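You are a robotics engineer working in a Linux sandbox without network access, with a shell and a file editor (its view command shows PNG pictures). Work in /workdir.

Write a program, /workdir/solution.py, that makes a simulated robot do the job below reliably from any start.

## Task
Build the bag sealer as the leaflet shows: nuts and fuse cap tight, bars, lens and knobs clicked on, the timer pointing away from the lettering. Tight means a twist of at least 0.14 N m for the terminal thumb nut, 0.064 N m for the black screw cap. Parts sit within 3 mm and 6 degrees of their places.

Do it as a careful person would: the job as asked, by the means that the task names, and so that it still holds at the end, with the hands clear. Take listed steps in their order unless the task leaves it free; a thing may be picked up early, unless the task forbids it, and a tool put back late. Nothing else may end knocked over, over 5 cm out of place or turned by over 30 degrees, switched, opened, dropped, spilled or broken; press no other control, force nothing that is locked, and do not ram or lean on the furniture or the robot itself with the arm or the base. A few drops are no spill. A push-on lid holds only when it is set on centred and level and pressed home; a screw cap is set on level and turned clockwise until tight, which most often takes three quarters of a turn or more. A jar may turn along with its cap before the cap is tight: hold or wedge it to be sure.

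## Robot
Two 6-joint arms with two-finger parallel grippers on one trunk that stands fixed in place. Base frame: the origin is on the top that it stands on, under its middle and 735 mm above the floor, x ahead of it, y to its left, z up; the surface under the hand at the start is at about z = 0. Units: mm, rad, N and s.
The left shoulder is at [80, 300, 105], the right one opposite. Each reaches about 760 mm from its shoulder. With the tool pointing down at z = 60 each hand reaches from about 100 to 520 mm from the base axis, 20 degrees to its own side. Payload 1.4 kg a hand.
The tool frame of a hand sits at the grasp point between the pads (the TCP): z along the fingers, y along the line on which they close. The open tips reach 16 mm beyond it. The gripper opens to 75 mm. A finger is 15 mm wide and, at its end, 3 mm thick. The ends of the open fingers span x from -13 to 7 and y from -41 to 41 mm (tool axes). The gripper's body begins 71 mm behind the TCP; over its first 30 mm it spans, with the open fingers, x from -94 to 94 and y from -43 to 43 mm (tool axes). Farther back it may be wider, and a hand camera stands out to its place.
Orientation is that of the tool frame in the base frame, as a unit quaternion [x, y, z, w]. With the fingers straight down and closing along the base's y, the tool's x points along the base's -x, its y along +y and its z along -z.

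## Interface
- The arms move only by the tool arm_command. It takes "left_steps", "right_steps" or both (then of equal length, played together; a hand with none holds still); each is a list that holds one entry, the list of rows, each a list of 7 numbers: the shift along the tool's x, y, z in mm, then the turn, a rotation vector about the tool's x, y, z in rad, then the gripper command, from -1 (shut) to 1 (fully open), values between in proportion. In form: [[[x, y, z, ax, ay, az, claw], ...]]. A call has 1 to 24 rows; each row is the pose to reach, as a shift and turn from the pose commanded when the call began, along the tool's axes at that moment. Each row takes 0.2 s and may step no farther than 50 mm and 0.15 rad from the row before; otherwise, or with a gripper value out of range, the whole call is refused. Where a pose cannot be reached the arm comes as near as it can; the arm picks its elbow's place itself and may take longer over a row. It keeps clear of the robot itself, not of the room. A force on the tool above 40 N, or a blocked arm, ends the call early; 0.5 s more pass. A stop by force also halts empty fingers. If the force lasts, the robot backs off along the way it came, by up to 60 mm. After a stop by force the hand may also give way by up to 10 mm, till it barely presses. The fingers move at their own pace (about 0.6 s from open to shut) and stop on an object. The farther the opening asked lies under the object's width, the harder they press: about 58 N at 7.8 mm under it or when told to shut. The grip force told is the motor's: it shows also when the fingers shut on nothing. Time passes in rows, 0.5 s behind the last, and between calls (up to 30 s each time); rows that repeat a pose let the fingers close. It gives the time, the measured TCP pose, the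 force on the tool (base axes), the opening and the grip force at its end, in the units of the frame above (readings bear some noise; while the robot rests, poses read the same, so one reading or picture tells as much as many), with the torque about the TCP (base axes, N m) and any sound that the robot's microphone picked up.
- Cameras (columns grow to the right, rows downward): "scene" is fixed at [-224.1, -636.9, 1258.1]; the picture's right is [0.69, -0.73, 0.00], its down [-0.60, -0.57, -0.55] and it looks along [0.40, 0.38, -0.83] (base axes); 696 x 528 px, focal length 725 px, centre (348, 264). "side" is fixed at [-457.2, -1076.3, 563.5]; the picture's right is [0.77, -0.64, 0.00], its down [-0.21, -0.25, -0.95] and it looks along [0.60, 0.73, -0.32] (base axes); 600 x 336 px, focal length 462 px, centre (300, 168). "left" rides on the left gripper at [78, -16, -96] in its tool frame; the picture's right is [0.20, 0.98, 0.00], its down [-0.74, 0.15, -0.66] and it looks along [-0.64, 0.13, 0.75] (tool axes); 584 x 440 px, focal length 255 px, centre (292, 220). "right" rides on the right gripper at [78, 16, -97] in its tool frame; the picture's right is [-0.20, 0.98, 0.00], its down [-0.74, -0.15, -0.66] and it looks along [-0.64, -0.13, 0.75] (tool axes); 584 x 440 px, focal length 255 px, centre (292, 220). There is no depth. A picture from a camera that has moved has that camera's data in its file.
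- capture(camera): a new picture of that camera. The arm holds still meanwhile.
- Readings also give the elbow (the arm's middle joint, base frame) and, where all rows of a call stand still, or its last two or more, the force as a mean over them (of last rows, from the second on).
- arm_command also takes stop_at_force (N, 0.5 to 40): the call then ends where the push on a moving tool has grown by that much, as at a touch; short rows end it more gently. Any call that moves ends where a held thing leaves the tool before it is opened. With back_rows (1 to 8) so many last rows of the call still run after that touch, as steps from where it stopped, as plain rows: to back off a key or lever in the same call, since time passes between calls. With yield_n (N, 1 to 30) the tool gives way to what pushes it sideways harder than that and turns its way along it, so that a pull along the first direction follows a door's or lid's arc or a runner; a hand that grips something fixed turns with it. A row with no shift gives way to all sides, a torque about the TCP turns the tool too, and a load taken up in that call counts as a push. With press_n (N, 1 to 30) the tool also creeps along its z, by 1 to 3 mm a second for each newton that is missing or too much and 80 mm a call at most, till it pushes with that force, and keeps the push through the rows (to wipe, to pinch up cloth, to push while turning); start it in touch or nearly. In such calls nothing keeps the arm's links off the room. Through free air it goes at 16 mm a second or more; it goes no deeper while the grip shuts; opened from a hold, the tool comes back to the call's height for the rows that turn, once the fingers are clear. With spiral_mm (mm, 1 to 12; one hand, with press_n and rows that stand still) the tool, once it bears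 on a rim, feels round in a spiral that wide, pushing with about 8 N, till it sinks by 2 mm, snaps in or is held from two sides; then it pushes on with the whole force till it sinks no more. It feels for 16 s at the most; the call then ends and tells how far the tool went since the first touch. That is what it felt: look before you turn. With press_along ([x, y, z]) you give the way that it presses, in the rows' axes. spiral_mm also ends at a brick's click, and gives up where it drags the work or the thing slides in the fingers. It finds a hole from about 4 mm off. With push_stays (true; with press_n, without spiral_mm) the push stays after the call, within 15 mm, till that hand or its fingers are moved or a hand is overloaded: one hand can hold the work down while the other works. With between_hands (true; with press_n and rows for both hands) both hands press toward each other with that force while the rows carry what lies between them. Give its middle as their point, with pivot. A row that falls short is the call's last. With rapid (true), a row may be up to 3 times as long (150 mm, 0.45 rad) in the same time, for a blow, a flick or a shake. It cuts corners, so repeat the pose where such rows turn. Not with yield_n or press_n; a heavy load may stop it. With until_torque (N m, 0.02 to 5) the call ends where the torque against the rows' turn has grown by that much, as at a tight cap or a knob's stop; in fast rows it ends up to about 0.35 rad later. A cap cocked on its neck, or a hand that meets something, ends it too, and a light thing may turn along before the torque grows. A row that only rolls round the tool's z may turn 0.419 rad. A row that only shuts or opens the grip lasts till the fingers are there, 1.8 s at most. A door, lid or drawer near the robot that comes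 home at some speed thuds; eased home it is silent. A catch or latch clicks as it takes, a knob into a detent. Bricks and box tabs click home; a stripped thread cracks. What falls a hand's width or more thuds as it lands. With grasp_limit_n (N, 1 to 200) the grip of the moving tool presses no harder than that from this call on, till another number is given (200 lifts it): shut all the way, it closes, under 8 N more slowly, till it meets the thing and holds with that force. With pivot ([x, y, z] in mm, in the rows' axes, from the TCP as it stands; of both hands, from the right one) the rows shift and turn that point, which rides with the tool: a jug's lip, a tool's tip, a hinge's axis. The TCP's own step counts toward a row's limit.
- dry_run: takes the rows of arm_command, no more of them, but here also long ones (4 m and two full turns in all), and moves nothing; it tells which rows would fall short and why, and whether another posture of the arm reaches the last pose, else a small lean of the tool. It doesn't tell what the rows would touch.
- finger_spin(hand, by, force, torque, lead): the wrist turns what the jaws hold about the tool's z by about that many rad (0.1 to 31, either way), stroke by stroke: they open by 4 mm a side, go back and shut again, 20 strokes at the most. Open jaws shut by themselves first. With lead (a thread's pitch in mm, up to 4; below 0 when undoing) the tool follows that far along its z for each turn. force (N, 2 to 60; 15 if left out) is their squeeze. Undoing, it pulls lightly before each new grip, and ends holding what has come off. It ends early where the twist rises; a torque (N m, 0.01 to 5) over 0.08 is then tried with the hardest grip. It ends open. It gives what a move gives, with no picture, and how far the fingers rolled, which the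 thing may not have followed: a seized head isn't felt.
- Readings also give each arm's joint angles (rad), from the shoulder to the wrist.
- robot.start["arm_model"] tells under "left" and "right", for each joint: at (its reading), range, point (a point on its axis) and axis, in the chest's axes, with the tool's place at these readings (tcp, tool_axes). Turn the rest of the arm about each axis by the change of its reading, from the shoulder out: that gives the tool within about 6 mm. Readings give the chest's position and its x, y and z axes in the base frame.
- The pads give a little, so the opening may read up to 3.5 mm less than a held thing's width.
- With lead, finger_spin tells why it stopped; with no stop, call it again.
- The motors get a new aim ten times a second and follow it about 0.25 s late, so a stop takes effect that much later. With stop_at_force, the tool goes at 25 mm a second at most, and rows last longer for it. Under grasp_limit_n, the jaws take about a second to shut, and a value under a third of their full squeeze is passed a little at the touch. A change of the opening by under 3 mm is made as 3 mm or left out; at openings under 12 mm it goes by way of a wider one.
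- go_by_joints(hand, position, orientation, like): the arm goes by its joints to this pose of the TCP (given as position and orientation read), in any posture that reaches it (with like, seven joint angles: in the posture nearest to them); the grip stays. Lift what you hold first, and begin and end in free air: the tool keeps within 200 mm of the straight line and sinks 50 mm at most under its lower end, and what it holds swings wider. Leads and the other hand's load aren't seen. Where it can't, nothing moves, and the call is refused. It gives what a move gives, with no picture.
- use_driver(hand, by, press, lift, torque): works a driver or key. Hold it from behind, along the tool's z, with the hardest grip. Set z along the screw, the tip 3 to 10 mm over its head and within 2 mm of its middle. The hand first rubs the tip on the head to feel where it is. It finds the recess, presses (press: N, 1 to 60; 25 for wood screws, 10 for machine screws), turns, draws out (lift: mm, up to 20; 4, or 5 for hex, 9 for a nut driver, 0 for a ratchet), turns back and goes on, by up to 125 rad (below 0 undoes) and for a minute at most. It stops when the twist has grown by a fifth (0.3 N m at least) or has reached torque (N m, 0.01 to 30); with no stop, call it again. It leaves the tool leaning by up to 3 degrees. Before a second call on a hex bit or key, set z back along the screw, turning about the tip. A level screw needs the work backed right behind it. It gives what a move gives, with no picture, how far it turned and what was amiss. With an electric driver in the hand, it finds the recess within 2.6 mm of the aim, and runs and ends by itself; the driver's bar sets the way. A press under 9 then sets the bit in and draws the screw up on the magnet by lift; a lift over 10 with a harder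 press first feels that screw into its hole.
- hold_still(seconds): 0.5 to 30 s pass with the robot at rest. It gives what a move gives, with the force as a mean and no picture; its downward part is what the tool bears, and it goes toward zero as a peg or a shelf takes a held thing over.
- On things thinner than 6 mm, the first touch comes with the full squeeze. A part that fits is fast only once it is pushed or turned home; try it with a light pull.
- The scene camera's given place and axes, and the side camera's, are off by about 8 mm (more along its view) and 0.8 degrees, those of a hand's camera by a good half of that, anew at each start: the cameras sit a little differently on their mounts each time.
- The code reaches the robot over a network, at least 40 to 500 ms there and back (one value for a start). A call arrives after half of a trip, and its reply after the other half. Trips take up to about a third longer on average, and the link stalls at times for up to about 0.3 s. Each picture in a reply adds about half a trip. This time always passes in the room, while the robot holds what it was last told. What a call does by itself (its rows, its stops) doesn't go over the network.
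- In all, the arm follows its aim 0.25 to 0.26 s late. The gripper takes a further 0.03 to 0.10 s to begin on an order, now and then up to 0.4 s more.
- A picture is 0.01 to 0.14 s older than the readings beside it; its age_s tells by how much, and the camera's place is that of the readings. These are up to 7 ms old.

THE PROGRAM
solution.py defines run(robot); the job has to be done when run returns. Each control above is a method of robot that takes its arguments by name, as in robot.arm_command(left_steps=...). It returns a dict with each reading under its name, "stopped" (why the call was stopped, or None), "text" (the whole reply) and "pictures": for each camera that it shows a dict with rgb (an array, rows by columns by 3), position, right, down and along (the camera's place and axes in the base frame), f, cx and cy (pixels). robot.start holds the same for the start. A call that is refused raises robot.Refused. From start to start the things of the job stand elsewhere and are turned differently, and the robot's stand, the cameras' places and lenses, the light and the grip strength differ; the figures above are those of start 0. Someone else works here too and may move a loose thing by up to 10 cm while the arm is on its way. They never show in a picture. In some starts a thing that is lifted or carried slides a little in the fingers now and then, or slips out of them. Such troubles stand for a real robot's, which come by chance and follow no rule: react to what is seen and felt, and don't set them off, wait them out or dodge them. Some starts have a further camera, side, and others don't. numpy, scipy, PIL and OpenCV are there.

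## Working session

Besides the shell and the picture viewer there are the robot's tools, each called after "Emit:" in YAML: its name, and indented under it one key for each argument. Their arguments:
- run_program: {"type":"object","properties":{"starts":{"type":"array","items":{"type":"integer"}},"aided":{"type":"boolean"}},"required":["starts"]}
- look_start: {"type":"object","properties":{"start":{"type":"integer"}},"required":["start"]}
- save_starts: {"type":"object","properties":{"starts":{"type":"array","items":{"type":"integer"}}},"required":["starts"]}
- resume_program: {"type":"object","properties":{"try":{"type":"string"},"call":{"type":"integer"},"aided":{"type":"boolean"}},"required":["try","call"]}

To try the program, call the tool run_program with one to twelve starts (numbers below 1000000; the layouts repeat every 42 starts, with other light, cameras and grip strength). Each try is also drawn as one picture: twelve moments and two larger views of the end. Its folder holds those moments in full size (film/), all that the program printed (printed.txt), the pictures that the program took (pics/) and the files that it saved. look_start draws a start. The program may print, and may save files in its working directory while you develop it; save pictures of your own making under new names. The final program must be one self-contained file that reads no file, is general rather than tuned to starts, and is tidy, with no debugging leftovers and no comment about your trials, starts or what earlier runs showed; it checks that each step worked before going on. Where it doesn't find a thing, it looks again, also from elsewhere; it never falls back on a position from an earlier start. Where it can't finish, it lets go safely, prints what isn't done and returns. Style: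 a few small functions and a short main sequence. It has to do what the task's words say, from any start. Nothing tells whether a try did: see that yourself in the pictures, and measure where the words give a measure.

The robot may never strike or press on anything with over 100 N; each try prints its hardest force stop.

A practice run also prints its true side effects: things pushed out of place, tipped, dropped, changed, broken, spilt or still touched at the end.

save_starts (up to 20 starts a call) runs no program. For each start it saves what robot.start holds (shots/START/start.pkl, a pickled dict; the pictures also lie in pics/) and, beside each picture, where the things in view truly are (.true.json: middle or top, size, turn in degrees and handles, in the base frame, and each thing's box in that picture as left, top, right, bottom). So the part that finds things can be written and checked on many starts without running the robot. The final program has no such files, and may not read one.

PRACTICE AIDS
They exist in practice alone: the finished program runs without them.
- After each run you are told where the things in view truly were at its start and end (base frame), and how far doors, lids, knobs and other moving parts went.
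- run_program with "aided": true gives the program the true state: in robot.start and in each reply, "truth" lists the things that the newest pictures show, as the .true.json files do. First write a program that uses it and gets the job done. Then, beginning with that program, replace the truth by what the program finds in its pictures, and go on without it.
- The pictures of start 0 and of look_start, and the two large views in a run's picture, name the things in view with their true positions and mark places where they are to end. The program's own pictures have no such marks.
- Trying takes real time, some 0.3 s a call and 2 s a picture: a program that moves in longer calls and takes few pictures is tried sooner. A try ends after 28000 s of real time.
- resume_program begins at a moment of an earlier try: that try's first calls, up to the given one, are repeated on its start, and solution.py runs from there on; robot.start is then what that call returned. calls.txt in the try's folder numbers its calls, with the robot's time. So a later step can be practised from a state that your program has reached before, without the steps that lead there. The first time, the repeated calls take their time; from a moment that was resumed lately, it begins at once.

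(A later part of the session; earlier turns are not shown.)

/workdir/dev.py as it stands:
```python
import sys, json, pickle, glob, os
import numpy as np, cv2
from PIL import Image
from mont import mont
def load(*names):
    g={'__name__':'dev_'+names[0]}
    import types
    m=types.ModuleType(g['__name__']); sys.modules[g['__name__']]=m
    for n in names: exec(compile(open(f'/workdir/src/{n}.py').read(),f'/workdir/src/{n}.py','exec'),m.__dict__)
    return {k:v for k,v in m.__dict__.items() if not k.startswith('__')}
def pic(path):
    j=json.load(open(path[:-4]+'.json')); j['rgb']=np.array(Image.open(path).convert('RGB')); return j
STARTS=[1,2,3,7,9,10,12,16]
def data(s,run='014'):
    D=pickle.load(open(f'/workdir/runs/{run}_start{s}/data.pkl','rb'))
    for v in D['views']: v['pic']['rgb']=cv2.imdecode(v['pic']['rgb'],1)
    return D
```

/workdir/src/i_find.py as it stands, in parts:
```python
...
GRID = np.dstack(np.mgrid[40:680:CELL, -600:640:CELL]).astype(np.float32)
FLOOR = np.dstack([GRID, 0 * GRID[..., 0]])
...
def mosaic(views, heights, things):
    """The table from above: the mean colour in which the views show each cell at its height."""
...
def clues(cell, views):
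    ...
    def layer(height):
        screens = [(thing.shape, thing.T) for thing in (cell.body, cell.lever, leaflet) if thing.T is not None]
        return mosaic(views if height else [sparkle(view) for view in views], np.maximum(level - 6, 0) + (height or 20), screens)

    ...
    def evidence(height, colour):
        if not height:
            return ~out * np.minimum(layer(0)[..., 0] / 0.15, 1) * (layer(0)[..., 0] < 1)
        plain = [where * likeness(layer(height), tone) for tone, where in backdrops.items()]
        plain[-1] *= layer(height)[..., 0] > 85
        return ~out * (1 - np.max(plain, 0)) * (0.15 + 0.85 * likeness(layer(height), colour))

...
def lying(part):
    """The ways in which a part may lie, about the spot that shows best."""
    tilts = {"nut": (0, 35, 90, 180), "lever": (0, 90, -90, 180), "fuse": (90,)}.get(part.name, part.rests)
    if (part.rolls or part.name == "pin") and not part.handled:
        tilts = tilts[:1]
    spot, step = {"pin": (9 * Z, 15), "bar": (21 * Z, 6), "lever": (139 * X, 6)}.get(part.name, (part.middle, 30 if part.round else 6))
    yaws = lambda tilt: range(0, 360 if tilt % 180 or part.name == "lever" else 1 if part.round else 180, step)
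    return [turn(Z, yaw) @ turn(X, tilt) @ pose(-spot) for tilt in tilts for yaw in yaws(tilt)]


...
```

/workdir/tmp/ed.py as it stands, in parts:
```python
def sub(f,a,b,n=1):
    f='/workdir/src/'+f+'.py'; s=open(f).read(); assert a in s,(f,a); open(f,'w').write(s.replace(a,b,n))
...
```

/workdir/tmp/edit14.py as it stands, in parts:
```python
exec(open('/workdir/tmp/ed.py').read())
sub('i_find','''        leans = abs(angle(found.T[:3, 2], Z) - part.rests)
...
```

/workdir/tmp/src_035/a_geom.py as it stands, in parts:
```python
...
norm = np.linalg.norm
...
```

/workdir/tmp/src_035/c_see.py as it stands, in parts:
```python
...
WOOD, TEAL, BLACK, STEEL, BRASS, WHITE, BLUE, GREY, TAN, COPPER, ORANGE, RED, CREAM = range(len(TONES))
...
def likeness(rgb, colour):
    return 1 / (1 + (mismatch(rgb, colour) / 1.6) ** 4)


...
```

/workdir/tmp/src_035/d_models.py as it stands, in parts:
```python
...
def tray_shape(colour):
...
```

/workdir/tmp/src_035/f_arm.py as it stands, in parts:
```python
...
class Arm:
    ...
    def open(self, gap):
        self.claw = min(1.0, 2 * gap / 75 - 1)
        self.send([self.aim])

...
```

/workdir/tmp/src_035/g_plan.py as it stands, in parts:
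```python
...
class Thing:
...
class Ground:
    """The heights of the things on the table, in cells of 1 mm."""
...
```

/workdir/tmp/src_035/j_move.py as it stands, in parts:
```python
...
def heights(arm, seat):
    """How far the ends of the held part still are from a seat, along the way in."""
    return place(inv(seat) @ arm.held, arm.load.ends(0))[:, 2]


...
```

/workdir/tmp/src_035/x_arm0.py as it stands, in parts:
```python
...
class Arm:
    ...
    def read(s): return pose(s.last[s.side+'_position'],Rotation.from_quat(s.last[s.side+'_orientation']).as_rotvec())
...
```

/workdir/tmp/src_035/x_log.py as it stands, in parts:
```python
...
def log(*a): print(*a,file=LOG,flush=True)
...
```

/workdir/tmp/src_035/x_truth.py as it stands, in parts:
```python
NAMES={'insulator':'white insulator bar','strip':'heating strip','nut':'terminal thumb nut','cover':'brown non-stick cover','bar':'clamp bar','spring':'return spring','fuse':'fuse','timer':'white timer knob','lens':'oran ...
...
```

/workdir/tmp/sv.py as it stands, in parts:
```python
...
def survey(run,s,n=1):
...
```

```bash
cd /workdir/tmp && cat sv.py allseek.py t17.py t5.py ed.py && cat ../ov.sh && ls ../runs/035_start66 | head -30 && ls ../runs | tail -14
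```

```text
"""load a survey dump as a Cell"""
import sys,os; sys.path.insert(0,'/workdir'); sys.path.insert(0,'/workdir/tmp')
from dev import *
import time,types
os.makedirs('/tmp/scratch',exist_ok=True); _d=os.getcwd(); os.chdir('/tmp/scratch')
G=load('a_geom','b_kin','c_see','d_models','e_cal','f_arm','g_plan','h_cell','i_find','j_move','k_main','x_log','x_truth','x_dev'); os.chdir(_d)
globals().update(G); M=sys.modules['dev_a_geom']
def verbose(on=True): M.log=print if on else (lambda *a:None)
verbose(False)
def survey(run,s,n=1):
    D=pickle.load(open(f'/workdir/runs/{run}_start{s}/survey{n}.pkl','rb'))
    robot=types.SimpleNamespace(start=pickle.load(open(f'/workdir/shots/{s%42}/start.pkl','rb')))
    c=Cell(robot)
    for a,(fl,m) in zip(c.arms,D['arms']): a.flaws,a.mount=fl,m
    for j,T,m,side in D['views']:
        rgb=cv2.imdecode(j,1)[...,::-1]; v=View(dict(rgb=rgb,f=254.9,cx=292,cy=220),np.ones(3),T,[(fingers(75,.7),inv(m))]); v.rgb=rgb.astype(np.float32)/.8; v.arm=c.arms[side=='right']; c.views.append(v)
    c.body.T=D['body']; c.rest.T=D['rest']
    for t,T in zip(c.trays,D['trays']): t.T=T
    c.obstacles.append(Thing('leaflet',LEAFLET,D['leaflet']))
    for p,(done,T) in zip(c.parts,D['parts']): p.done,p.T=done,T
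    c.truth=D['truth']; c.P={p.name:p for p in c.parts}
    return c
"""allseek.py run:start[:n] ... : redo seek on saved surveys, list parts that are missing or wrong"""
from sv import *
import sys
def one(a):
    run,s,n=(a.split(':')+['1'])[:3]; c=survey(run,int(s),int(n))
    b=[t for t in c.truth if t['name']=='sealer body'][0]; sh=c.body.T[:3,3]-np.r_[b['centre'][:2],0]
    ps=[p for p in c.parts if not p.done]
    for p in ps: p.T=c.trays[1].T@SOCKET@at(0,0,6) if p.name=='fuse' else None
    c.rest.T=None if n=='1' else c.rest.T
    cnt={}
    def lg(*a):
        if a[0]=='   ': cnt[a[1]]=cnt.get(a[1],0)+1
    M.log=lg
    t0=time.time(); seek(c,ps,c.views); out=[]
    for p in ps:
        L=[t for t in c.truth if t['name']==NAMES[p.name]]
        if not L: out.append(p.name+':notruth'); continue
        if p.T is None: out.append('%s:MISSING'%p.name); continue
        m=place(p.T,p.middle); t=min(L,key=lambda t:norm(t['centre']-m)); e=m-t['centre']-sh; tilt=angle(p.T[:3,2],Z)
        if norm(e)>17 and p.name!='lever' or (abs(tilt-t['tilt'])>12 and p.name!='pin'): out.append('%s:%s tilt %.0f/%d'%(p.name,e.round(),tilt,t['tilt']))
    return '%s %.0fs %s'%(a,time.time()-t0,' '.join(out))+' | '+' '.join('%s%d'%(k,v) for k,v in cnt.items() if v>1+(k in('nut','bar')))
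if __name__=='__main__':
    with multiprocessing.Pool(2) as P:
        for r in P.imap(one,sys.argv[1:]): print(r,flush=True)
from sv import *
import sys
run,s,n,name=sys.argv[1],int(sys.argv[2]),int(sys.argv[3]),sys.argv[4]
c=survey(run,s,n); p=c.P[name]; ev=clues(c,c.views); h=SEEK_AT[name]
level=c.level(np.dstack([GRID,GRID[...,0]])); body=[(t.shape,t.T) for t in (c.body,c.obstacles[-1])]
m=mosaic(c.views,np.maximum(level-6,0)+(h or 20),body)
ims=[np.clip(m,0,255)[...,::-1]]+[np.dstack([ev(h,col)*255]*3) for col in sorted(set(p.outline.colours))]
im=np.vstack([i[::-1,::-1][40:] for i in ims]).astype(np.uint8)
cv2.imwrite('m.png',cv2.resize(im,None,fx=2,fy=2,interpolation=cv2.INTER_NEAREST))
for t in c.truth:
    if t['name']==NAMES[name]:
        i,j=((np.array(t['centre'][:2])+c.body.T[:2,3]-[b for b in c.truth if b['name']=='sealer body'][0]['centre'][:2]-GRID[0,0])/2).astype(int); print(t['centre'],m[i,j],[('%.2f'%likeness(m[i,j],k)) for k in range(13)])
from sv import *
import sys
run,s,n,name=sys.argv[1],int(sys.argv[2]),int(sys.argv[3]),sys.argv[4]
c=survey(run,s,n)
L=[t for t in c.truth if t['name']==NAMES[name]]
b=[t for t in c.truth if t['name']=='sealer body'][0]; sh=c.body.T[:3,3]-np.r_[b['centre'][:2],0]
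print('shift',sh); 
for t in L: print(np.array(t['centre'])+sh,t['yaw'],t['tilt'])
ps=[p for p in c.parts if p.name==name and not p.done] or [c.P[name]]
for p in ps: p.handled=len(sys.argv)>6
for p in ps: p.T=None
verbose(); seek(c,ps,c.views)
ims=[]
for t in L[:int(sys.argv[5]) if len(sys.argv)>5 else 2]:
    P=np.array(t['centre'])+sh
    for v in facing(c.views,pose(P),[],5):
        ims.append(draw(v,[(p.shape,p.T) for p in ps if p.T is not None],2,around(v,P,75),others=c.scenery(*ps)))
mont(ims,5)
def sub(f,a,b,n=1):
    f='/workdir/src/'+f+'.py'; s=open(f).read(); assert a in s,(f,a); open(f,'w').write(s.replace(a,b,n))
def cut(f,a,b,new):
    """replace from marker a up to (not including) marker b"""
    f='/workdir/src/'+f+'.py'; s=open(f).read(); i=s.index(a); j=s.index(b,i+1) if b else len(s); open(f,'w').write(s[:i]+new+s[j:])
#!/bin/bash
# overview of a run: time per part and troubles
r=$1; shift
for d in $(ls -d runs/${r}_start* | sort -V); do s=${d##*start}; if [ $# -gt 0 ] && ! [[ " $* " == *" $s "* ]]; then continue; fi
echo "#$s: $(grep -E '^==|TROUBLE|^end|NOT FOUND|SLID|^  lined|^plan' $d/log.txt | awk '/^==/{printf " |%s@%d",$2,$4; next} /^end/{printf " |END@%d cpu%d",$3,$5; next} /TROUBLE/{$1=""; gsub(/ the /," "); printf " !%s!",substr($0,1,44); next} /NOT FOUND/{printf " ?%s",$2; next} /SLID/{printf "~"; next} /lined/{printf "."; next} /^plan/{printf " %s",substr($3,1,1)}')"; done
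calls.txt
creep.txt
film
film.png
log.txt
nudge.txt
pics
printed.txt
s001_p_insulator.pkl
s002_p_insulator.pkl
s003_p_insulator.pkl
s004_m_insulator.pkl
s005_m_insulator.pkl
s006_m_insulator.pkl
s007_m_insulator.pkl
s008_m_insulator.pkl
s009_r_insulator.pkl
s010_p_strip.pkl
s011_p_strip.pkl
s012_p_strip.pkl
s013_m_strip.pkl
s014_m_strip.pkl
s015_m_strip.pkl
s016_m_strip.pkl
s017_m_strip.pkl
s018_r_strip.pkl
s019_p_nut.pkl
s020_p_nut.pkl
s021_p_nut.pkl
s022_m_nut.pkl
034_start40
034_start41
035_start42
035_start44
035_start45
035_start49
035_start51
035_start52
035_start58
035_start66
035_start68
035_start69
035_start70
035_start78
```

```bash
cd /workdir && cat src/c_see.py src/x_log.py src/x_truth.py
```

```text
# ---------------------------------------------------------------- colours

TABLE = np.array([130.0, 106.0, 80.0])
# darkest tone, lightest tone and tolerance, under a light that shows the table top as TABLE
TONES = np.array([
    [50, 40, 28, 200, 168, 130, 7],
    [22, 40, 42, 100, 172, 184, 9],
    [8, 8, 8, 80, 78, 76, 7],
    [25, 24, 22, 255, 252, 248, 16],
    [26, 17, 3, 245, 190, 65, 13],
    [65, 61, 55, 265, 255, 238, 8],
    [22, 28, 38, 100, 122, 150, 7],
    [65, 66, 65, 215, 220, 220, 7],
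    [27, 18, 8, 210, 150, 88, 7],
    [60, 33, 15, 255, 172, 102, 12],
    [28, 13, 1, 240, 138, 28, 12],
    [22, 3, 2, 215, 62, 52, 12],
    [55, 50, 42, 245, 230, 204, 7]], np.float32)
WOOD, TEAL, BLACK, STEEL, BRASS, WHITE, BLUE, GREY, TAN, COPPER, ORANGE, RED, CREAM = range(len(TONES))


def mismatch(rgb, colour):
    """How far pixels are from a colour, in units of its tolerance."""
    tone = TONES[colour]
    span, rest = tone[..., 3:6] - tone[..., :3], rgb - tone[..., :3]
    share = np.clip((rest * span).sum(-1) / (span * span).sum(-1), 0, 1)
    return norm(rest - share[..., None] * span, axis=-1) / tone[..., 6] * 160 / (rgb.max(-1) + 40)


def likeness(rgb, colour):
    return 1 / (1 + (mismatch(rgb, colour) / 1.6) ** 4)


def table_tone(rgb):
    """The colour of the wood in a picture, if it shows enough of it."""
    pixels = rgb[::4, ::4].reshape(-1, 3).astype(float)
    red, green, blue = np.log(pixels + 12).T
    wood = (abs(red - green - 0.24) < 0.14) & (abs(blue - green + 0.32) < 0.18)
    return [np.median(pixels[wood], 0)] if wood.mean() > 0.1 else []


# ---------------------------------------------------------------- fitting shapes to pictures

class View:
    """A picture, the pose of its camera, and the things that stand before the lens."""

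    def __init__(self, picture, gain, T, near=()):
        self.rgb = cv2.GaussianBlur(picture["rgb"].astype(np.float32), (0, 0), 0.6) * gain.astype(np.float32)
        self.f, self.centre = picture["f"], np.array([picture["cx"], picture["cy"]]) - 0.5
        self.size = np.array(self.rgb.shape[1::-1]) * [1, 0.76]
        self.T, self.near = T, list(near)

    def pixels(self, points):
        """The pixels of points in the base frame, and whether the picture takes them in."""
        C = place(inv(self.T), points)
        uv = self.f * C[..., :2] / np.maximum(C[..., 2:], 5.0) + self.centre
        return uv, (C[..., 2] > 20) & (uv > 3).all(-1) & (uv < self.size - 4).all(-1)

    def colours(self, uv):
        uv = uv.astype(np.float32)
        return cv2.remap(self.rgb, uv[..., 0], uv[..., 1], cv2.INTER_LINEAR, borderMode=cv2.BORDER_REPLICATE)

    def cast(self, things, points):
        """What the camera sees toward each point: how many mm beyond it, and in which colour."""
        eye = self.T[:3, 3]
        first, colour = np.full(len(points), np.inf), np.full(len(points), WOOD)
        for shape, T in things + [(shape, self.T @ U) for shape, U in self.near]:
            share, solid = shape.cast(place(inv(T), eye), place(inv(T), points))
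            colour = np.where(share < first, shape.colours[solid], colour)
            first = np.minimum(first, share)
        return (first - 1) * norm(points - eye, axis=1), colour


def outline(view, shape, T, count):
    """Points on the edges that face the camera, but for those of broad faces seen at a graze, which act as mirrors."""
    eye = inv(T)[:3] @ view.T[:, 3]
    a, b = shape.points[shape.ends.T]
    facing = ((eye - a)[:, None] * shape.normals).sum(2) > 0
    edge = np.flatnonzero((facing[:, 0] != facing[:, 1]) | (facing.all(1) & shape.crease))
    a, b = a[edge], b[edge]
    sight = (a + b) / 2 - eye
    length = view.f * norm(np.cross(b - a, sight), axis=1) / (sight * sight).sum(1)
    total = np.cumsum(length)
    spacing = max(1.5, total[-1] / count)
    marks = np.arange(spacing / 2, total[-1], spacing)
    k = np.searchsorted(total, marks)
    edge, points = edge[k], a[k] + (b - a)[k] * ((total[k] - marks) / length[k])[:, None]
    slant = (unit(eye - points)[:, None] * shape.normals[edge]).sum(2)
    shown = view.pixels(place(T, points))[1] & ~(shape.broad[edge] & (slant > 0) & (slant < 0.2)).any(1)
    return edge[shown], place(T, points[shown])


class Edges:
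    """The visible edge points of a shape, and where across each the picture shows an edge of that kind."""

    def __init__(self, view, shape, T, others, reach, count):
        edge, points = outline(view, shape, T, count)
        sight = points - view.T[:3, 3]
        along = np.diff(shape.points[shape.ends[edge]], axis=1)[:, 0] @ T[:3, :3].T
        out = unit(np.cross(along, sight))
        out *= np.where((out * (shape.normals[edge].sum(1) @ T[:3, :3].T)).sum(1) < 0, -1, 1)[:, None]
        pixel = sight @ view.T[:3, 2:3] / view.f
        things = [(shape, T), *others]
        clear = view.cast(things, points)[0] > -0.7
        beyond, behind = view.cast(things, points + 1.5 * pixel * out)
        keep = clear & (beyond > -8)
        self.edge, self.points, pixel, out = edge[keep], points[keep], pixel[keep], out[keep]
        self.offset = self.weight = np.zeros((0, 1))
        across = out @ view.T[:3, :2]
        self.slope = out / pixel / norm(across, axis=1, keepdims=True)
        if len(out):
            inside = shape.colours[shape.owner[self.edge]]
            head_on = (unit(sight[keep] @ T[:3, :3])[:, None] * shape.normals[self.edge]).sum(2).min(1) < -0.9
            self.search(view, unit(across), inside, behind[keep], head_on & (inside == BRASS), reach)

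    def search(self, view, across, inside, outside, glares, reach):
        steps = np.arange(-reach - 2, reach + 2.1, 0.5)
        line = view.pixels(self.points)[0][:, None] + steps[:, None] * across[:, None]
        aside = (across[:, ::-1] * [1, -1])[:, None]
        rgb = sum(view.colours(line + k * aside) for k in (-0.8, 0, 0.8)) / 3
        change = norm(rgb[:, 2:] - rgb[:, :-2], axis=2)[:, 2:-2]
        before, here, after = change[:, :-2], change[:, 1:-1], change[:, 2:]
        offset = steps[4:-4] + 0.25 * (before - after) / np.minimum(before - 2 * here + after, -1e-6)
        strength = np.clip(here / (rgb[:, 4:-4].mean(2) + 25) / 0.12, 0, 1) ** 1.5 * ((here >= before) & (here > after))
        mirror = (inside == STEEL) & (outside != STEEL)
        wrong = mismatch(rgb, np.where(mirror, outside, inside)[:, None])
        wrong[glares] = np.minimum(wrong, np.maximum(200 - rgb[..., :2].min(2), 0) / 15)[glares]
        inner, outer = wrong[:, :-8], wrong[:, 8:]
        inner, outer = np.where(mirror[:, None], (outer, inner), (inner, outer))
        border = np.clip(1.6 * (outer - inner) / (outer + 1), 0, 1)
        crease = 0.5 / (1 + (np.maximum(inner, outer) / 2.5) ** 4)
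        weight = strength * np.where((inside == outside)[:, None], crease, np.maximum(border, 0.2 * crease))
        best = np.argsort(-weight + 1e-3 * abs(steps[4:-4]), axis=1)[:, :8]
        self.offset, self.weight = np.take_along_axis(offset, best, 1), np.take_along_axis(weight, best, 1)

    def pull(self, shift, blur):
        """Where each point should lie, given its present shift in pixels, and how sure that is."""
        weight = self.weight * np.exp(-0.5 * (np.clip((self.offset - shift[:, None]) / blur, -9, 9)) ** 2)
        total = weight.sum(1)
        return (weight * self.offset).sum(1) / (total + 1e-12), total / (total + 0.2)


@dataclass
class Sight:
    """A shape in a picture. H tells how the numbers sought move it; it may also be off by slack."""
    view: View
    shape: Shape
    T: np.ndarray
    others: list
    H: np.ndarray
    slack: np.ndarray


@dataclass
class Fit:
    """The step found and the share of edge points that bear it out: for all sights together, and for each."""
    step: np.ndarray
    support: float
    steps: np.ndarray = None
    supports: list = None
    T: np.ndarray = None


def align(sights, cov, count=500, blur=20.0, mean=None):
    """The step of the numbers sought that lays the shapes' edges on those of the pictures, from coarse to fine."""
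    mean = np.zeros(len(cov)) if mean is None else mean
    steps, eye = np.zeros((len(sights), 6)), np.eye(6)
    blur = np.clip(max(image_doubt(s.shape, s.T, s.H @ cov @ s.H.T + s.slack, s.view) for s in sights), 1.0, blur)
    while True:
        poses = [moved(s.T, step) for s, step in zip(sights, steps)]
        edges = [Edges(s.view, s.shape, T, s.others, int(2.5 * blur) + 1, count) for s, T in zip(sights, poses)]
        slopes = [np.c_[e.slope @ s.T[:3, :3], np.cross(e.points - T[:3, 3], e.slope) @ s.T[:3, :3]]
                  for s, e, T in zip(sights, edges, poses)]
        start, last = steps.copy(), blur < 1.5
        for blur in np.geomspace(blur, max(0.8, blur / 2.5), 7):
            terms, sure = [], []
            for s, e, J, step, base in zip(sights, edges, slopes, steps, start):
                target, weight = e.pull(J @ (step - base), blur)
                sure.append(weight)
                weighted = J.T * weight / max(1.0, blur) ** 2
                terms.append(np.linalg.solve(eye + weighted @ J @ s.slack, weighted @ np.c_[J, target + J @ base]))
            common = np.linalg.solve(np.eye(len(cov)) + cov @ sum(s.H.T @ t[:, :6] @ s.H for s, t in zip(sights, terms)),
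                                     mean + cov @ sum(s.H.T @ t[:, 6] for s, t in zip(sights, terms)))
            steps = np.array([s.H @ common + s.slack @ (t[:, 6] - t[:, :6] @ s.H @ common) for s, t in zip(sights, terms)])
        if last:
            support = lambda weights: weights.sum() / (len(weights) + 5)
            return Fit(common, support(np.concatenate(sure)), steps, [support(weights) for weights in sure])


def fit(shape, T, cov, views, others=(), slack=(0, 0), count=500):
    """The pose near T at which the pictures show a shape; each camera may be off by slack (mm, degrees)."""
    found = align([Sight(view, shape, T, others, np.eye(6), doubt(*slack, inv(T) @ view.T)) for view in views], cov, count)
    found.T = moved(T, found.step)
    return found


def image_doubt(shape, T, cov, view):
    """By about how many pixels a pose's doubt moves the shape in a picture."""
    points = shape.points[view.pixels(place(T, shape.points))[1]][::7]
    if not len(points):
        return 0.0
    values, vectors = np.linalg.eigh(cov)
    roots = (vectors * np.sqrt(np.abs(values))).T
    here = view.pixels(place(T, points))[0]
    shifts = np.array([view.pixels(place(moved(T, root), points))[0] - here for root in roots])
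    return np.sqrt(np.median((shifts ** 2).sum((0, 2))) / 2)
import pickle,time,re,traceback
LOG=open('log.txt','w')
np.set_printoptions(suppress=True,linewidth=200,precision=1)
def log(*a): print(*a,file=LOG,flush=True)
DEG=np.r_[1,1,1,57.3,57.3,57.3]
SNAPS=[0]
def snap(view,items,name):
    SNAPS[0]+=1
    pickle.dump(dict(rgb=cv2.imencode('.jpg',np.clip(view.rgb,0,255).astype(np.uint8)[...,::-1],[1,95])[1],T=view.T,items=[([k for k,s in SHAPES.items() if s is sh] or ['body'])[0:1]+[T] for sh,T in items],gap=view.arm.gap,mount=view.arm.mount),open('s%03d_%s.pkl'%(SNAPS[0],name),'wb'))
def sound(arm):
    return ' | '.join(l for l in arm.reply['text'].split('\n') if l and not re.match(r'(t:|stops so far|left_|right_|chest|(left|right) joints allow)',l))
def heard(arm):
    if sound(arm) and arm.reply['t']>0: log('      >>',sound(arm)[:200],[k for k in arm.reply if not re.match(r'(t$|left|right|chest|stopped|text|pictures|truth)',k)])
def state(arm,seat,tag):
    D=inv(seat)@arm.held
    log(tag,D[:3,3],'tilt %.1f'%angle(D[:3,2],Z),'' if len(arm.load.symmetries)>2 else 'yaw %.1f'%np.degrees(np.arctan2(D[1,0],D[0,0])),'F',np.array(arm.reply[arm.side+'_wrist_force'])@seat[:3,:3],'gap',arm.gap)
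def truth_log(cell,arm,part): pass
CREEP=open('creep.txt','w')
def crept(arm,start,change):
    print(arm.side,arm.load.name if arm.load else '-',*('%.4f'%v for v in np.r_[start,change,arm.chain.solve(arm.read)[0][0]-start-change,arm.lead(start+change,np.ones(6))]),file=CREEP,flush=True)
def dev_cap(cell):
    if max(a.reply['t'] for a in cell.arms)>4200 or max(p.tries for p in cell.parts)>9: raise Trouble('DEV CAP')
NUDGE=open('nudge.txt','w')
def nudged(arm,change,left,lag,lead,extra):
    print(arm.side,arm.load.name if arm.load else '-','%.1f'%arm.reply['t'],*('%.1f'%(v*1000) for v in np.r_[arm.q,change,change-left,lag,lead,extra,arm.lead(arm.q,np.ones(6)),arm.lead(arm.q,-np.ones(6))]),file=NUDGE,flush=True)
NAMES={'insulator':'white insulator bar','strip':'heating strip','nut':'terminal thumb nut','cover':'brown non-stick cover','bar':'clamp bar','spring':'return spring','fuse':'fuse','timer':'white timer knob','lens':'orange lamp lens','cap':'black screw cap','lever':'sealer arm','pin':'red hinge pin','knob':'black push knob'}
def guess(part,t,sign=1):
    C=at(*t['centre'])@turn(Z,t['yaw'])
    R=turn(X,90) if part.name=='pin' else turn(X,sign*t['tilt'])
    return C@R@pose(-part.middle)
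TRUTH={}
def watch(robot):
    cap=robot.capture
    def take(T):
        for t in T: TRUTH[(t['name'],round(t['centre'][0]/8),round(t['centre'][1]/8))]=t
    robot.truth=[]; take(robot.start.get('truth',[]))
    def capture(**k):
        r=cap(**k); take(r.get('truth',[])); robot.truth=r.get('truth',[]); return r
    robot.capture=capture
def from_truth(cell):
    get=lambda n:[t for t in TRUTH.values() if t['name']==n]; flat=lambda t:at(*t['centre'][:2])@turn(Z,t['yaw'])
    find_furniture(cell); seen={}; SH=cell.body.T@inv(flat(get('sealer body')[0])); SH=at(*(cell.body.T-flat(get('sealer body')[0]))[:3,3])
    for p in cell.parts:
        k=seen[p.name]=seen.get(p.name,-1)+1; t=get(NAMES[p.name])[k]; best=None
        G=[guess(p,t)]
        if t['tilt']>2 or p.name=='pin':
            C=at(*t['centre']); G=[C@turn(Z,y)@turn(X,90 if p.name=='pin' else t['tilt'])@pose(-p.middle) for y in (np.arange(0,360,30) if p.round else t['yaw']+np.array([0,180]))]
        for T in G:
            T=SH@T
            V=sorted([v for v in cell.views if v.pixels(T[:3,3])[1] and v.cast(cell.scenery(),place(T,p.middle[None]))[0][0]>-1],key=lambda v:norm(v.T[:3,3]-T[:3,3]))[:5]
            F=fit(p.shape,T,doubt(3,12 if len(G)>2 else 1,pose(p.middle)),V,cell.scenery(),slack=(.5,.15),count=200)
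            if best is None or F.support>best.support: best=F
        p.T=best.T; p.steady=t['tilt']<2; p.T=laid_flat(cell,p,p.T) if p.steady and p.name!='fuse' else p.T
        if p.name=='lever': cell.rest.T=p.T
        if p.name=='cap': settle_down(cell,p,facing(cell.views,p.T@pose(p.middle),cell.scenery(p),6))
        log(p.name,'%.2f'%best.support,place(p.T,p.middle),t['centre'],'tilt %.0f'%angle(p.T[:3,2],Z),t['tilt'])
def true_of(robot,part,B):
    L=[t for t in robot.truth if t['name']==NAMES[part.name]]; b=[t for t in robot.truth if t['name']=='sealer body']
    B0=B
    if b: B=at(*b[0]['centre'][:2])@turn(Z,b[0]['yaw'])
    want=place(B@inv(B0)@part.goal,part.middle)
    if not L: return None
    t=min(L,key=lambda t:norm(t['centre']-want)); return (t['centre']-want)@B[:3,:3],t['tilt'],(t['yaw']-np.degrees(np.arctan2(B[1,0],B[0,0]))+180)%360-180
def truth_log(cell,arm,part):
    arm.robot.capture(camera=arm.side); LAST[0]=r=true_of(arm.robot,part,cell.body.T); log('  TRUE',part.name,r)
LAST=[None]
def dev_report(cell):
    T=list(TRUTH.values()); TRUTH.clear()
    pickle.dump(dict(views=[(cv2.imencode('.jpg',np.clip(v.rgb*.8,0,255).astype(np.uint8)[...,::-1],[1,96,cv2.IMWRITE_JPEG_SAMPLING_FACTOR,cv2.IMWRITE_JPEG_SAMPLING_FACTOR_444])[1],v.T,v.arm.mount,v.arm.side) for v in cell.views],
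        body=cell.body.T,trays=[t.T for t in cell.trays],leaflet=cell.obstacles[-1].T,rest=cell.rest.T,parts=[(p.done,p.T) for p in cell.parts],truth=T,
        arms=[(a.flaws,a.mount) for a in cell.arms]),open('survey%d.pkl'%cell.surveys,'wb'))
    for p in cell.parts:
        L=[t for t in T if t['name']==NAMES[p.name]]
        if p.done or not L: continue
        if p.T is None: log('RES',p.name,'NOT FOUND',[t['centre'] for t in L]); continue
        m=place(p.T,p.middle); t=min(L,key=lambda t:norm(t['centre']-m)); log('RES',p.name,m,m-t['centre'],'tilt %.0f/%d'%(angle(p.T[:3,2],Z),t['tilt']),p.steady)
```

```bash
cd /workdir/tmp && export OMP_NUM_THREADS=1 && python3 t17.py 035 66 1 timer; grep -E "RES|NOT FOUND" ../runs/035_start66/log.txt | head -20
```

```text
[381.0, -440.0, 15.0] [181.2 181.  172.6] ['0.01', '0.00', '0.00', '1.00', '0.00', '0.95', '0.00', '0.90', '0.00', '0.01', '0.00', '0.00', '0.38']
RES insulator [334.  316.3  13.8] [ 3.   1.3 -0.2] tilt 0/0 True
RES strip [389.1 316.1  16.8] [ 4.1  2.1 -0.2] tilt 0/0 True
RES nut [499.8 309.5   7.1] [5.8 2.5 0.1] tilt 0/0 True
RES nut [274.9 340.   13.1] [4.9 2.  0.1] tilt 0/0 True
RES cover [440.8 315.7  15.7] [ 3.8  1.7 -0.3] tilt 0/0 True
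RES bar [ 458.  -321.7   21.1] [ 5.  -1.7  0.1] tilt 0/0 True
RES bar NOT FOUND [[388.0, -319.0, 13.0], [453.0, -320.0, 21.0]]
RES spring [333.6 164.5  20. ] [ 5.6  0.5 -1. ] tilt 0/0 True
RES fuse [ 289.3 -290.9   22. ] [ 4.3 -0.9 -0. ] tilt 0/0 True
RES timer NOT FOUND [[381.0, -440.0, 15.0]]
RES lens [ 468.  -403.9   14.3] [ 5.  -1.9  0.3] tilt 0/0 True
RES cap [ 303.  -355.4   17.6] [ 5.  -1.4 -0.4] tilt 90/90 True
RES lever [424.4   9.8  30.3] [ 6.4 -0.2 -0.7] tilt 0/0 True
RES pin [ 397.9 -227.1    8.8] [ 4.9 -1.1 -0.2] tilt 90/125 True
RES knob [ 233.8 -370.9   17. ] [ 3.8 -0.9 -0. ] tilt 0/0 True
RES cover [418.8 360.3  15.7] [ 3.8  3.3 -0.3] tilt 0/0 True
RES bar [ 459.5 -320.8   21.1] [ 6.5 -0.8  0.1] tilt 0/0 True
RES bar [ 394.2 -320.2   12.8] [ 6.2 -1.2 -0.2] tilt 98/98 True
RES spring [332.7 164.8  20. ] [ 4.7  0.8 -1. ] tilt 0/0 True
RES fuse [ 289.1 -289.8   22. ] [ 4.1  0.2 -0. ] tilt 0/0 True
```

View /workdir/tmp/m.png

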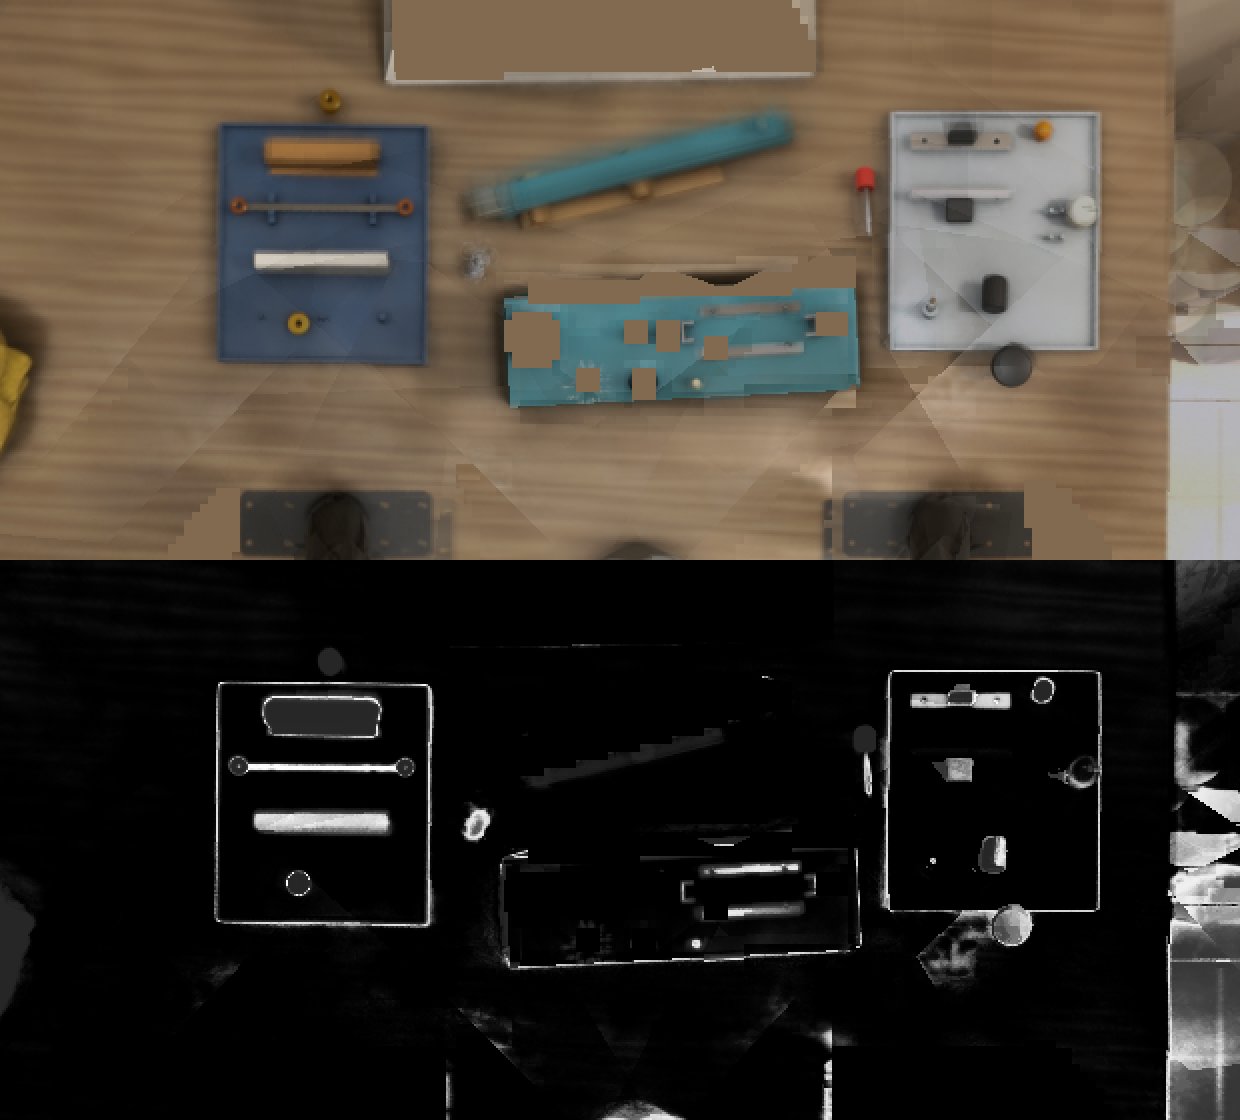

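```bash
cd /workdir/tmp && export OMP_NUM_THREADS=1 && cat > t24.py <<'EOF'
from sv import *
import sys,glob
def one(a):
    run,s=a; c=survey(run,s,1)
    level=c.level(FLOOR); body=[(t.shape,t.T) for t in (c.body,c.obstacles[-1])]
    m=mosaic(c.views,np.maximum(level-6,0)+13,body)
    np.save('/tmp/scratch/mos_%s_%d.npy'%(run,s),m)
    tray=Ground([c.trays[1]]).heights(GRID,0)>0
    med=np.median(m[tray],0)
    sh=c.body.T[:2,3]-[b for b in c.truth if b['name']=='sealer body'][0]['centre'][:2]
    t=[t for t in c.truth if t['name']==NAMES['timer']][0]
    d=norm(GRID-(t['centre'][:2]+sh),axis=2)<9
    col=np.median(m[d],0); ch=lambda c:np.log(c[...,:2]/c[...,2:])*100
    r=ch(m[tray])-ch(med)
    return '%s %d tray %s %s on %d timer %s d %s  spread %s like %.2f %.2f'%(run,s,med,ch(med),tray[d].mean()>.5,col,ch(col)-ch(med),np.percentile(r[:,1],[10,25,75,90]),likeness(col,GREY),likeness(col,CREAM))
if __name__=='__main__':
    import multiprocessing
    L=[(p.split('/')[-2][:3],int(p.split('start')[1].split('/')[0])) for p in sorted(glob.glob('/workdir/runs/03[345]_*/survey1.pkl'))]
    with multiprocessing.Pool(2) as P:
        for r in P.imap(one,L): print(r,flush=True)
EOF
python3 t24.py; ls /workdir/runs/*/survey1.pkl | wc -l
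```

```text
034 30 tray [151.5 153.7 154.1] [-1.6 -0.2] on 1 timer [184.1 173.1 152.1] d [20.7 13.1]  spread [-2.  -1.5  0.8  5. ] like 0.13 1.00
034 31 tray [166.2 171.3 174. ] [-4.6 -1.6] on 1 timer [220.7 212.2 194.3] d [17.3 10.4]  spread [-1.3 -0.8  0.3  4.1] like 0.32 0.96
034 32 tray [154.3 156.9 157. ] [-1.7 -0.1] on 1 timer [202.  192.5 172.7] d [17.4 10.9]  spread [-1.5 -1.   0.7  5.4] like 0.21 1.00
034 33 tray [156.7 159.2 160.4] [-2.3 -0.7] on 1 timer [203.1 196.1 180.3] d [14.2  9.2]  spread [-1.1 -0.6  0.7  5.6] like 0.38 0.92
034 34 tray [156.8 159.8 162.1] [-3.4 -1.4] on 1 timer [204.3 194.1 176.5] d [18.  10.9]  spread [-1.9 -1.3  1.1  4.9] like 0.25 0.99
034 35 tray [162.6 168.5 173.1] [-6.2 -2.7] on 1 timer [220.6 212.1 203.5] d [14.3  6.8]  spread [-1.1 -0.6  0.6  4.6] like 0.65 0.64
034 36 tray [153.6 156.6 158. ] [-2.9 -0.9] on 1 timer [186.7 180.7 167.4] d [13.8  8.6]  spread [-1.3 -0.7  0.8  5.6] like 0.47 0.87
034 37 tray [169.5 171.8 166.3] [1.9 3.3] on 1 timer [203.9 195.1 171.4] d [15.5  9.7]  spread [-1.2 -0.8  0.3  4.2] like 0.15 1.00
034 38 tray [155.  158.3 158.5] [-2.3 -0.1] on 1 timer [214.3 204.6 185.5] d [16.7  9.9]  spread [-1.4 -0.9  0.8  4.9] like 0.25 0.99
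034 39 tray [151.1 148.2 140.7] [7.1 5.2] on 1 timer [197.4 180.2 152.9] d [18.4 11.2]  spread [-1.7 -1.1  0.6  4.8] like 0.05 0.95
034 40 tray [159.2 160.7 158.3] [0.6 1.6] on 1 timer [212.8 199.5 177.3] d [17.6 10.3]  spread [-1.5 -0.8  0.7  4.6] like 0.13 1.00
034 41 tray [161.3 166.1 165.7] [-2.7  0.2] on 1 timer [205.  198.9 180.7] d [15.3  9.4]  spread [-1.4 -0.8  0.7  4.5] like 0.33 0.95
035 42 tray [154.2 156.5 155.2] [-0.7  0.8] on 1 timer [199.4 188.7 167.4] d [18.2 11.2]  spread [-1.3 -0.6  0.9  6.1] like 0.16 1.00
035 44 tray [157.  157.9 151.2] [3.7 4.3] on 1 timer [212.9 198.2 170. ] d [18.7 11. ]  spread [-1.4 -0.8  0.6  5.1] like 0.07 0.99
035 45 tray [150.7 152.1 151.2] [-0.3  0.6] on 1 timer [201.5 190.9 170.9] d [16.8 10.5]  spread [-1.7 -1.   1.1  6. ] like 0.18 1.00
035 49 tray [144.4 145.  145.6] [-0.8 -0.4] on 1 timer [196.9 186.7 169.4] d [15.8 10.1]  spread [-1.7 -1.2  1.3  6.7] like 0.24 0.99
035 51 tray [149.3 150.1 145. ] [2.9 3.5] on 1 timer [204.4 191.7 167.3] d [17.1 10.1]  spread [-0.9 -0.4  0.9  4.9] like 0.11 1.00
035 52 tray [160.7 162.6 162.8] [-1.3 -0.1] on 1 timer [221.8 208.7 187.9] d [17.9 10.6]  spread [-1.5 -0.9  0.8  4.2] like 0.17 1.00
035 58 tray [146.3 149.7 151.7] [-3.6 -1.3] on 1 timer [198.8 189.4 172.9] d [17.6 10.5]  spread [-1.1 -0.7  0.8  6.9] like 0.28 0.98
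035 66 tray [156.6 156.9 156.1] [0.3 0.5] on 1 timer [179.  178.2 170.9] d [4.3 3.7]  spread [-1.6 -0.8  1.   4.2] like 0.92 0.36
035 68 tray [140.5 142.8 145.4] [-3.4 -1.8] on 1 timer [160.8 153.2 141.5] d [16.2  9.7]  spread [-1.3 -0.8  0.8  5.8] like 0.40 0.94
035 69 tray [160.4 164.1 162.3] [-1.1  1.2] on 1 timer [186.1 182.2 169.3] d [10.6  6.2]  spread [-1.3 -0.9  0.6  4.1] like 0.58 0.76
035 70 tray [154.5 155.8 153.5] [0.6 1.5] on 1 timer [193.5 181.5 160.8] d [17.9 10.6]  spread [-1.6 -0.8  0.7  5.1] like 0.14 1.00
035 78 tray [155.9 157.  157.1] [-0.7 -0. ] on 1 timer [210.4 199.5 179.8] d [16.4 10.4]  spread [-1.5 -0.9  0.7  4.9] like 0.20 1.00
58
```

```bash
cd /workdir/tmp && export OMP_NUM_THREADS=1 && cat > t25.py <<'EOF'
from sv import *
import sys,glob
ims=[]
for f in sorted(glob.glob('/tmp/scratch/mos_*.npy'))[4:]:
    run,s=f[:-4].split('_')[1:]; D=pickle.load(open(f'/workdir/runs/{run}_start{s}/survey1.pkl','rb'))
    m=np.load(f); T=D['trays'][1]; tray=Ground([Thing('t',tray_shape(GREY),T)]).heights(GRID,0)>0
    r=m[...,0]/np.median(m[tray,0]); i,j=((T[:2,3]-GRID[0,0])/2).astype(int)
    cut=lambda a:a[i-60:i+60,j-65:j+65][::-1,::-1]
    ims.append(np.vstack([cut(m)[...,::-1],np.dstack([cut(np.clip((r-1.0)/.2,0,1)*255)]*3)]))
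im=np.vstack([np.hstack(ims[k:k+10]) for k in (0,10)]).clip(0,255).astype(np.uint8); cv2.imwrite('m.png',im)
EOF
python3 t25.py
```

```text
(no output)
```

View /workdir/tmp/m.png

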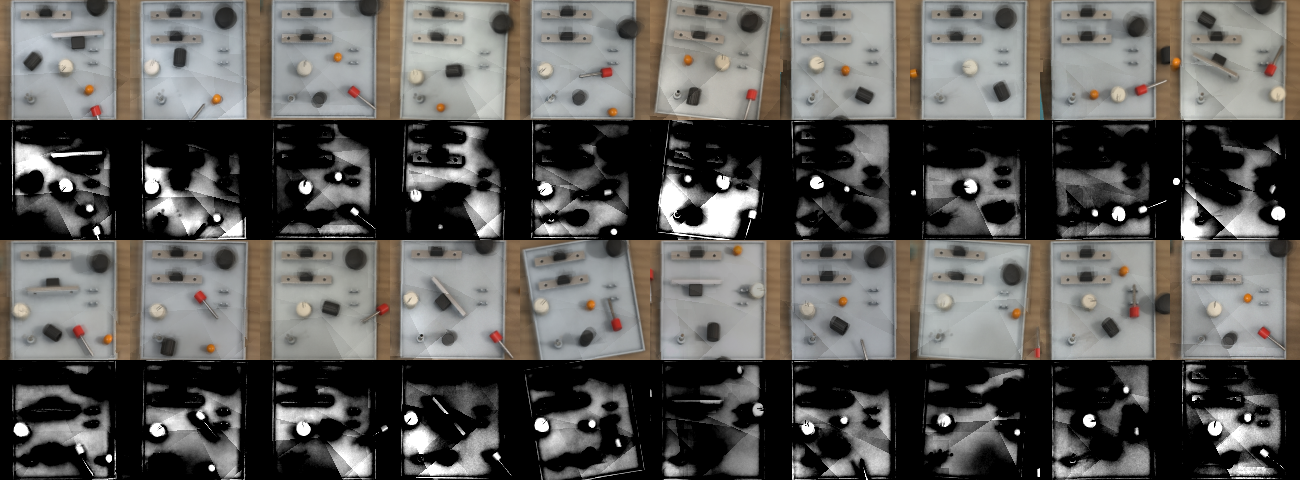

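```bash
cd /workdir/tmp && export OMP_NUM_THREADS=1 && cp -r ../src src_pre036 && python3 - <<'EOF'
exec(open('/workdir/tmp/ed.py').read())
sub('i_find',"""        plain[-1] *= layer(height)[..., 0] > 85
""","""        red = np.uint8(np.minimum(layer(height)[..., 0], 255))
        plain[-1] *= (red > 85) & (red < 1.1 * cv2.medianBlur(red, 31))
""")
sub('i_find','"nut": (0, 35, 90, 180)','"nut": (0, 46, 90, 180)')
EOF
python3 t5.py 035 66 1 timer; cat t23.py; grep -E "^(==|TROUBLE|RES nut|plan|    still|      down|  TRUE|  inspect)" ../runs/035_start45/log.txt | sed -n '14,70p' | cut -c1-150
```

```text
shift [ 4.6 -0.  -0. ]
[ 385.6 -440.    15. ] -178.0 0
    timer 0.37 14 0.37 bur 0.00 [ 386.6 -321.1   23. ] 106
    timer 0.06 5 0.06 bur 0.00 [ 359.2 -577.3   10.9] 5
    timer 0.51 10 0.51 bur 0.00 [ 385.4 -442.    15.3] 2
    timer 0.12 7 0.12 bur 0.02 [ 419.3 -546.2   11.9] 69
    timer 0.25 7 0.25 bur 0.00 [  51.1 -190.7   20.3] 60
    timer 0.21 8 0.21 bur 0.00 [ 269.7 -543.3   16.5] 101
    timer 0.16 3 0.16 bur 0.00 [ 317.6 -599.7   21.3] 90
    timer 0.02 3 0.02 bur 0.07 [ 263.1 -357.3   15.5] 5
    timer 0.09 5 0.09 bur 0.00 [ 316.6 -550.8   12.9] 10
      bore timer 0.0 -8.923207945446178
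      down timer True 2.1 0.4  0.52 0.51
from sv import *
import glob,multiprocessing,sys,copy
SIL=Shape(SHAPES['nut'].solids[:2]); SIL.crease[:]=False
def one(a):
    run,s=a; c=survey(run,s); out=[]
    b=[t for t in c.truth if t['name']=='sealer body'][0]
    nuts=[p for p in c.parts if p.name=='nut']
    for p in nuts:
        if p.T is None: continue
        m=place(p.T,p.middle); t=min([t for t in c.truth if t['name']==NAMES['nut']],key=lambda t:norm(t['centre']-m))
        if norm(t['centre']-m)>25: continue
        sc=c.scenery(p); mid=pose(p.middle); views=facing(c.views,p.T@mid,sc,6); res=[]
        for tilt in (0,46,90,180):
            fits=[]
            for yaw in range(0,360 if tilt%180 else 1,30):
                T=at(*m[:2])@turn(Z,yaw)@turn(X,tilt)@pose(-p.middle); T=at(0,0,-c.hover(p,T))@T
                fits.append(fit(p.shape,T,doubt((2.5,2.5,2),(10,10,.01),mid),views[:4],sc,(.4,.15),80))
            best=[]
            for F in sorted(fits,key=lambda f:-f.support)[:3]:
                G=fit(p.shape,F.T,doubt((2.5,2.5,2),(10,10,.01),mid)/2,views,sc,(.4,.15),300)
                S=fit(SIL,G.T,doubt(.3,.5,mid),views,sc,(.4,.15),300)
                best.append((F.support,G.support,S.support,angle(G.T[:3,2],Z),c.hover(p,G.T)))
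            res.append(best)
        out.append((run,s,t['tilt'],angle(p.T[:3,2],Z),res))
    return out
if __name__=='__main__':
    L=[('035',s) for s in (45,44,49,52,68,58,69,66)]+[('034',s) for s in (38,39,36,33)]
    with multiprocessing.Pool(2) as P: R=sum(P.map(one,L),[])
    pickle.dump(R,open('t23.pkl','wb'))
    for run,s,tt,got,res in R: print(run,s,'true',tt,'got %.0f'%got,' | '.join('%.2f %.2f s%.2f a%.0f h%.0f'%max(b,key=lambda x:x[1]) for b in res))
      down cap True 3.8 3.6  0.75 0.72
      down lever True 0.8 0.1  0.75 0.76
      down pin True 0.2 2.3  0.66 0.66
      down knob True 0.9 3.4  0.68 0.67
RES nut [227.7 516.5   7.1] [-0.3  7.5  0.1] tilt 0/0 True
RES nut [340.3 559.3   7.1] [-0.7  8.3 -1.9] tilt 0/46 True
plan insulator left take 0.5 on 1.0 direct 1.5 spots 0 contact [ 0.   0.  10.5] tilt -7.5 inset 11
  TRUE insulator (array([-0.7, -0.3,  1. ]), 1, np.float64(-180.0))
  TRUE insulator (array([-0.7, -0.3, -0. ]), 0, np.float64(-180.0))
  inspect 0.70 0.69 [-0.8 -0.2 -0.2 -0.   0.1  0.4] [-0.8 -0.2 -0.2 -0.3  0.2  0.4]
  TRUE insulator (array([-0.7, -0.3, -0. ]), 0, np.float64(-180.0))
== strip t 178.5 cpu 116
plan strip left take 0.6 on 1.2 direct 1.8 spots 0 contact [0.  0.  0.8] tilt -7.5 inset 11
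  TRUE strip (array([-0.7, -0.3,  8.3]), 0, np.float64(-180.0))
  TRUE strip (array([-0.7, -0.3,  0.3]), 0, np.float64(-180.0))
  inspect 0.65 0.65 [-0.5 -0.6 -0.1 -0.1  0.  -0.1] [-1.  -0.8  1.4 -1.5  0.6 -0.1]
  TRUE strip (array([-0.7, -0.3,  0.3]), 0, np.float64(-180.0))
== nut t 243.0 cpu 121
plan nut left take 0.5 on 0.9 direct 1.4 spots 0 contact [ 0  0 10] tilt -7.5 inset 11
  TRUE nut (array([0.1, 0.1, 5.6]), 0, np.float64(-15.0))
  TRUE nut (array([0.1, 0.1, 5.6]), 0, np.float64(-15.0))
  inspect 0.53 0.52 [-0.6 -0.2  5.8  0.   0.5  0.1] [-1.2 -0.2  6.   0.3  2.4  0.3]
  TRUE nut (array([0.1, 0.1, 5.6]), 0, np.float64(-15.0))
  inspect 0.62 0.63 [-0.  -0.   0.2 -0.2  0.4 -0. ] [-1.9  2.6  2.2  0.8  1.5 -0.7]
  TRUE nut (array([0.1, 0.1, 0.6]), 0, np.float64(-50.0))
== nut t 527.4 cpu 128
plan nut left take 2.2 on 1.0 direct 3.2 spots 0 contact [ 0  0 10] tilt -15.0 inset 11
  TRUE nut (array([-0.4, -1.5, 16.6]), 42, np.float64(145.0))
  TRUE nut (array([-0.4, -0.5, 16.6]), 42, np.float64(145.0))
  TRUE nut (array([-0.4, -0.5, 16.6]), 42, np.float64(145.0))
  TRUE nut (array([ 0.5,  0.5, 16.6]), 42, np.float64(145.0))
  TRUE nut (array([-2.4, -1.7, 15.6]), 43, np.float64(145.0))
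  TRUE nut (array([-1.4, -0.6, 16.6]), 43, np.float64(145.0))
  TRUE nut (array([ 0.6, -1.5, 16.6]), 42, np.float64(146.0))
  TRUE nut (array([-1.3, -2.6, 15.6]), 42, np.float64(146.0))
TROUBLE the nut does not go in
    still nut 0.60
    still cover 0.75
    still bar 0.65
    still bar 0.53
    still spring 0.74
    still fuse 0.56
    still timer 0.66
    still lens 0.75
    still cap 0.71
    still lever 0.76
    still pin 0.62
    still knob 0.70
      down nut True 13.1 1.6  0.61 0.55
      down cover True 0.8 0.9  0.75 0.75
      down bar True 1.1 0.9  0.66 0.56
      down bar True 0.4 0.9  0.53 0.53
      down spring True 0.9 0.6  0.73 0.73
      down fuse True 1.5 2.4  0.58 0.57
      down timer True 2.1 2.1  0.65 0.66
      down lens True 0.2 1.3  0.75 0.76
      down cap True 3.9 3.3  0.72 0.70
```

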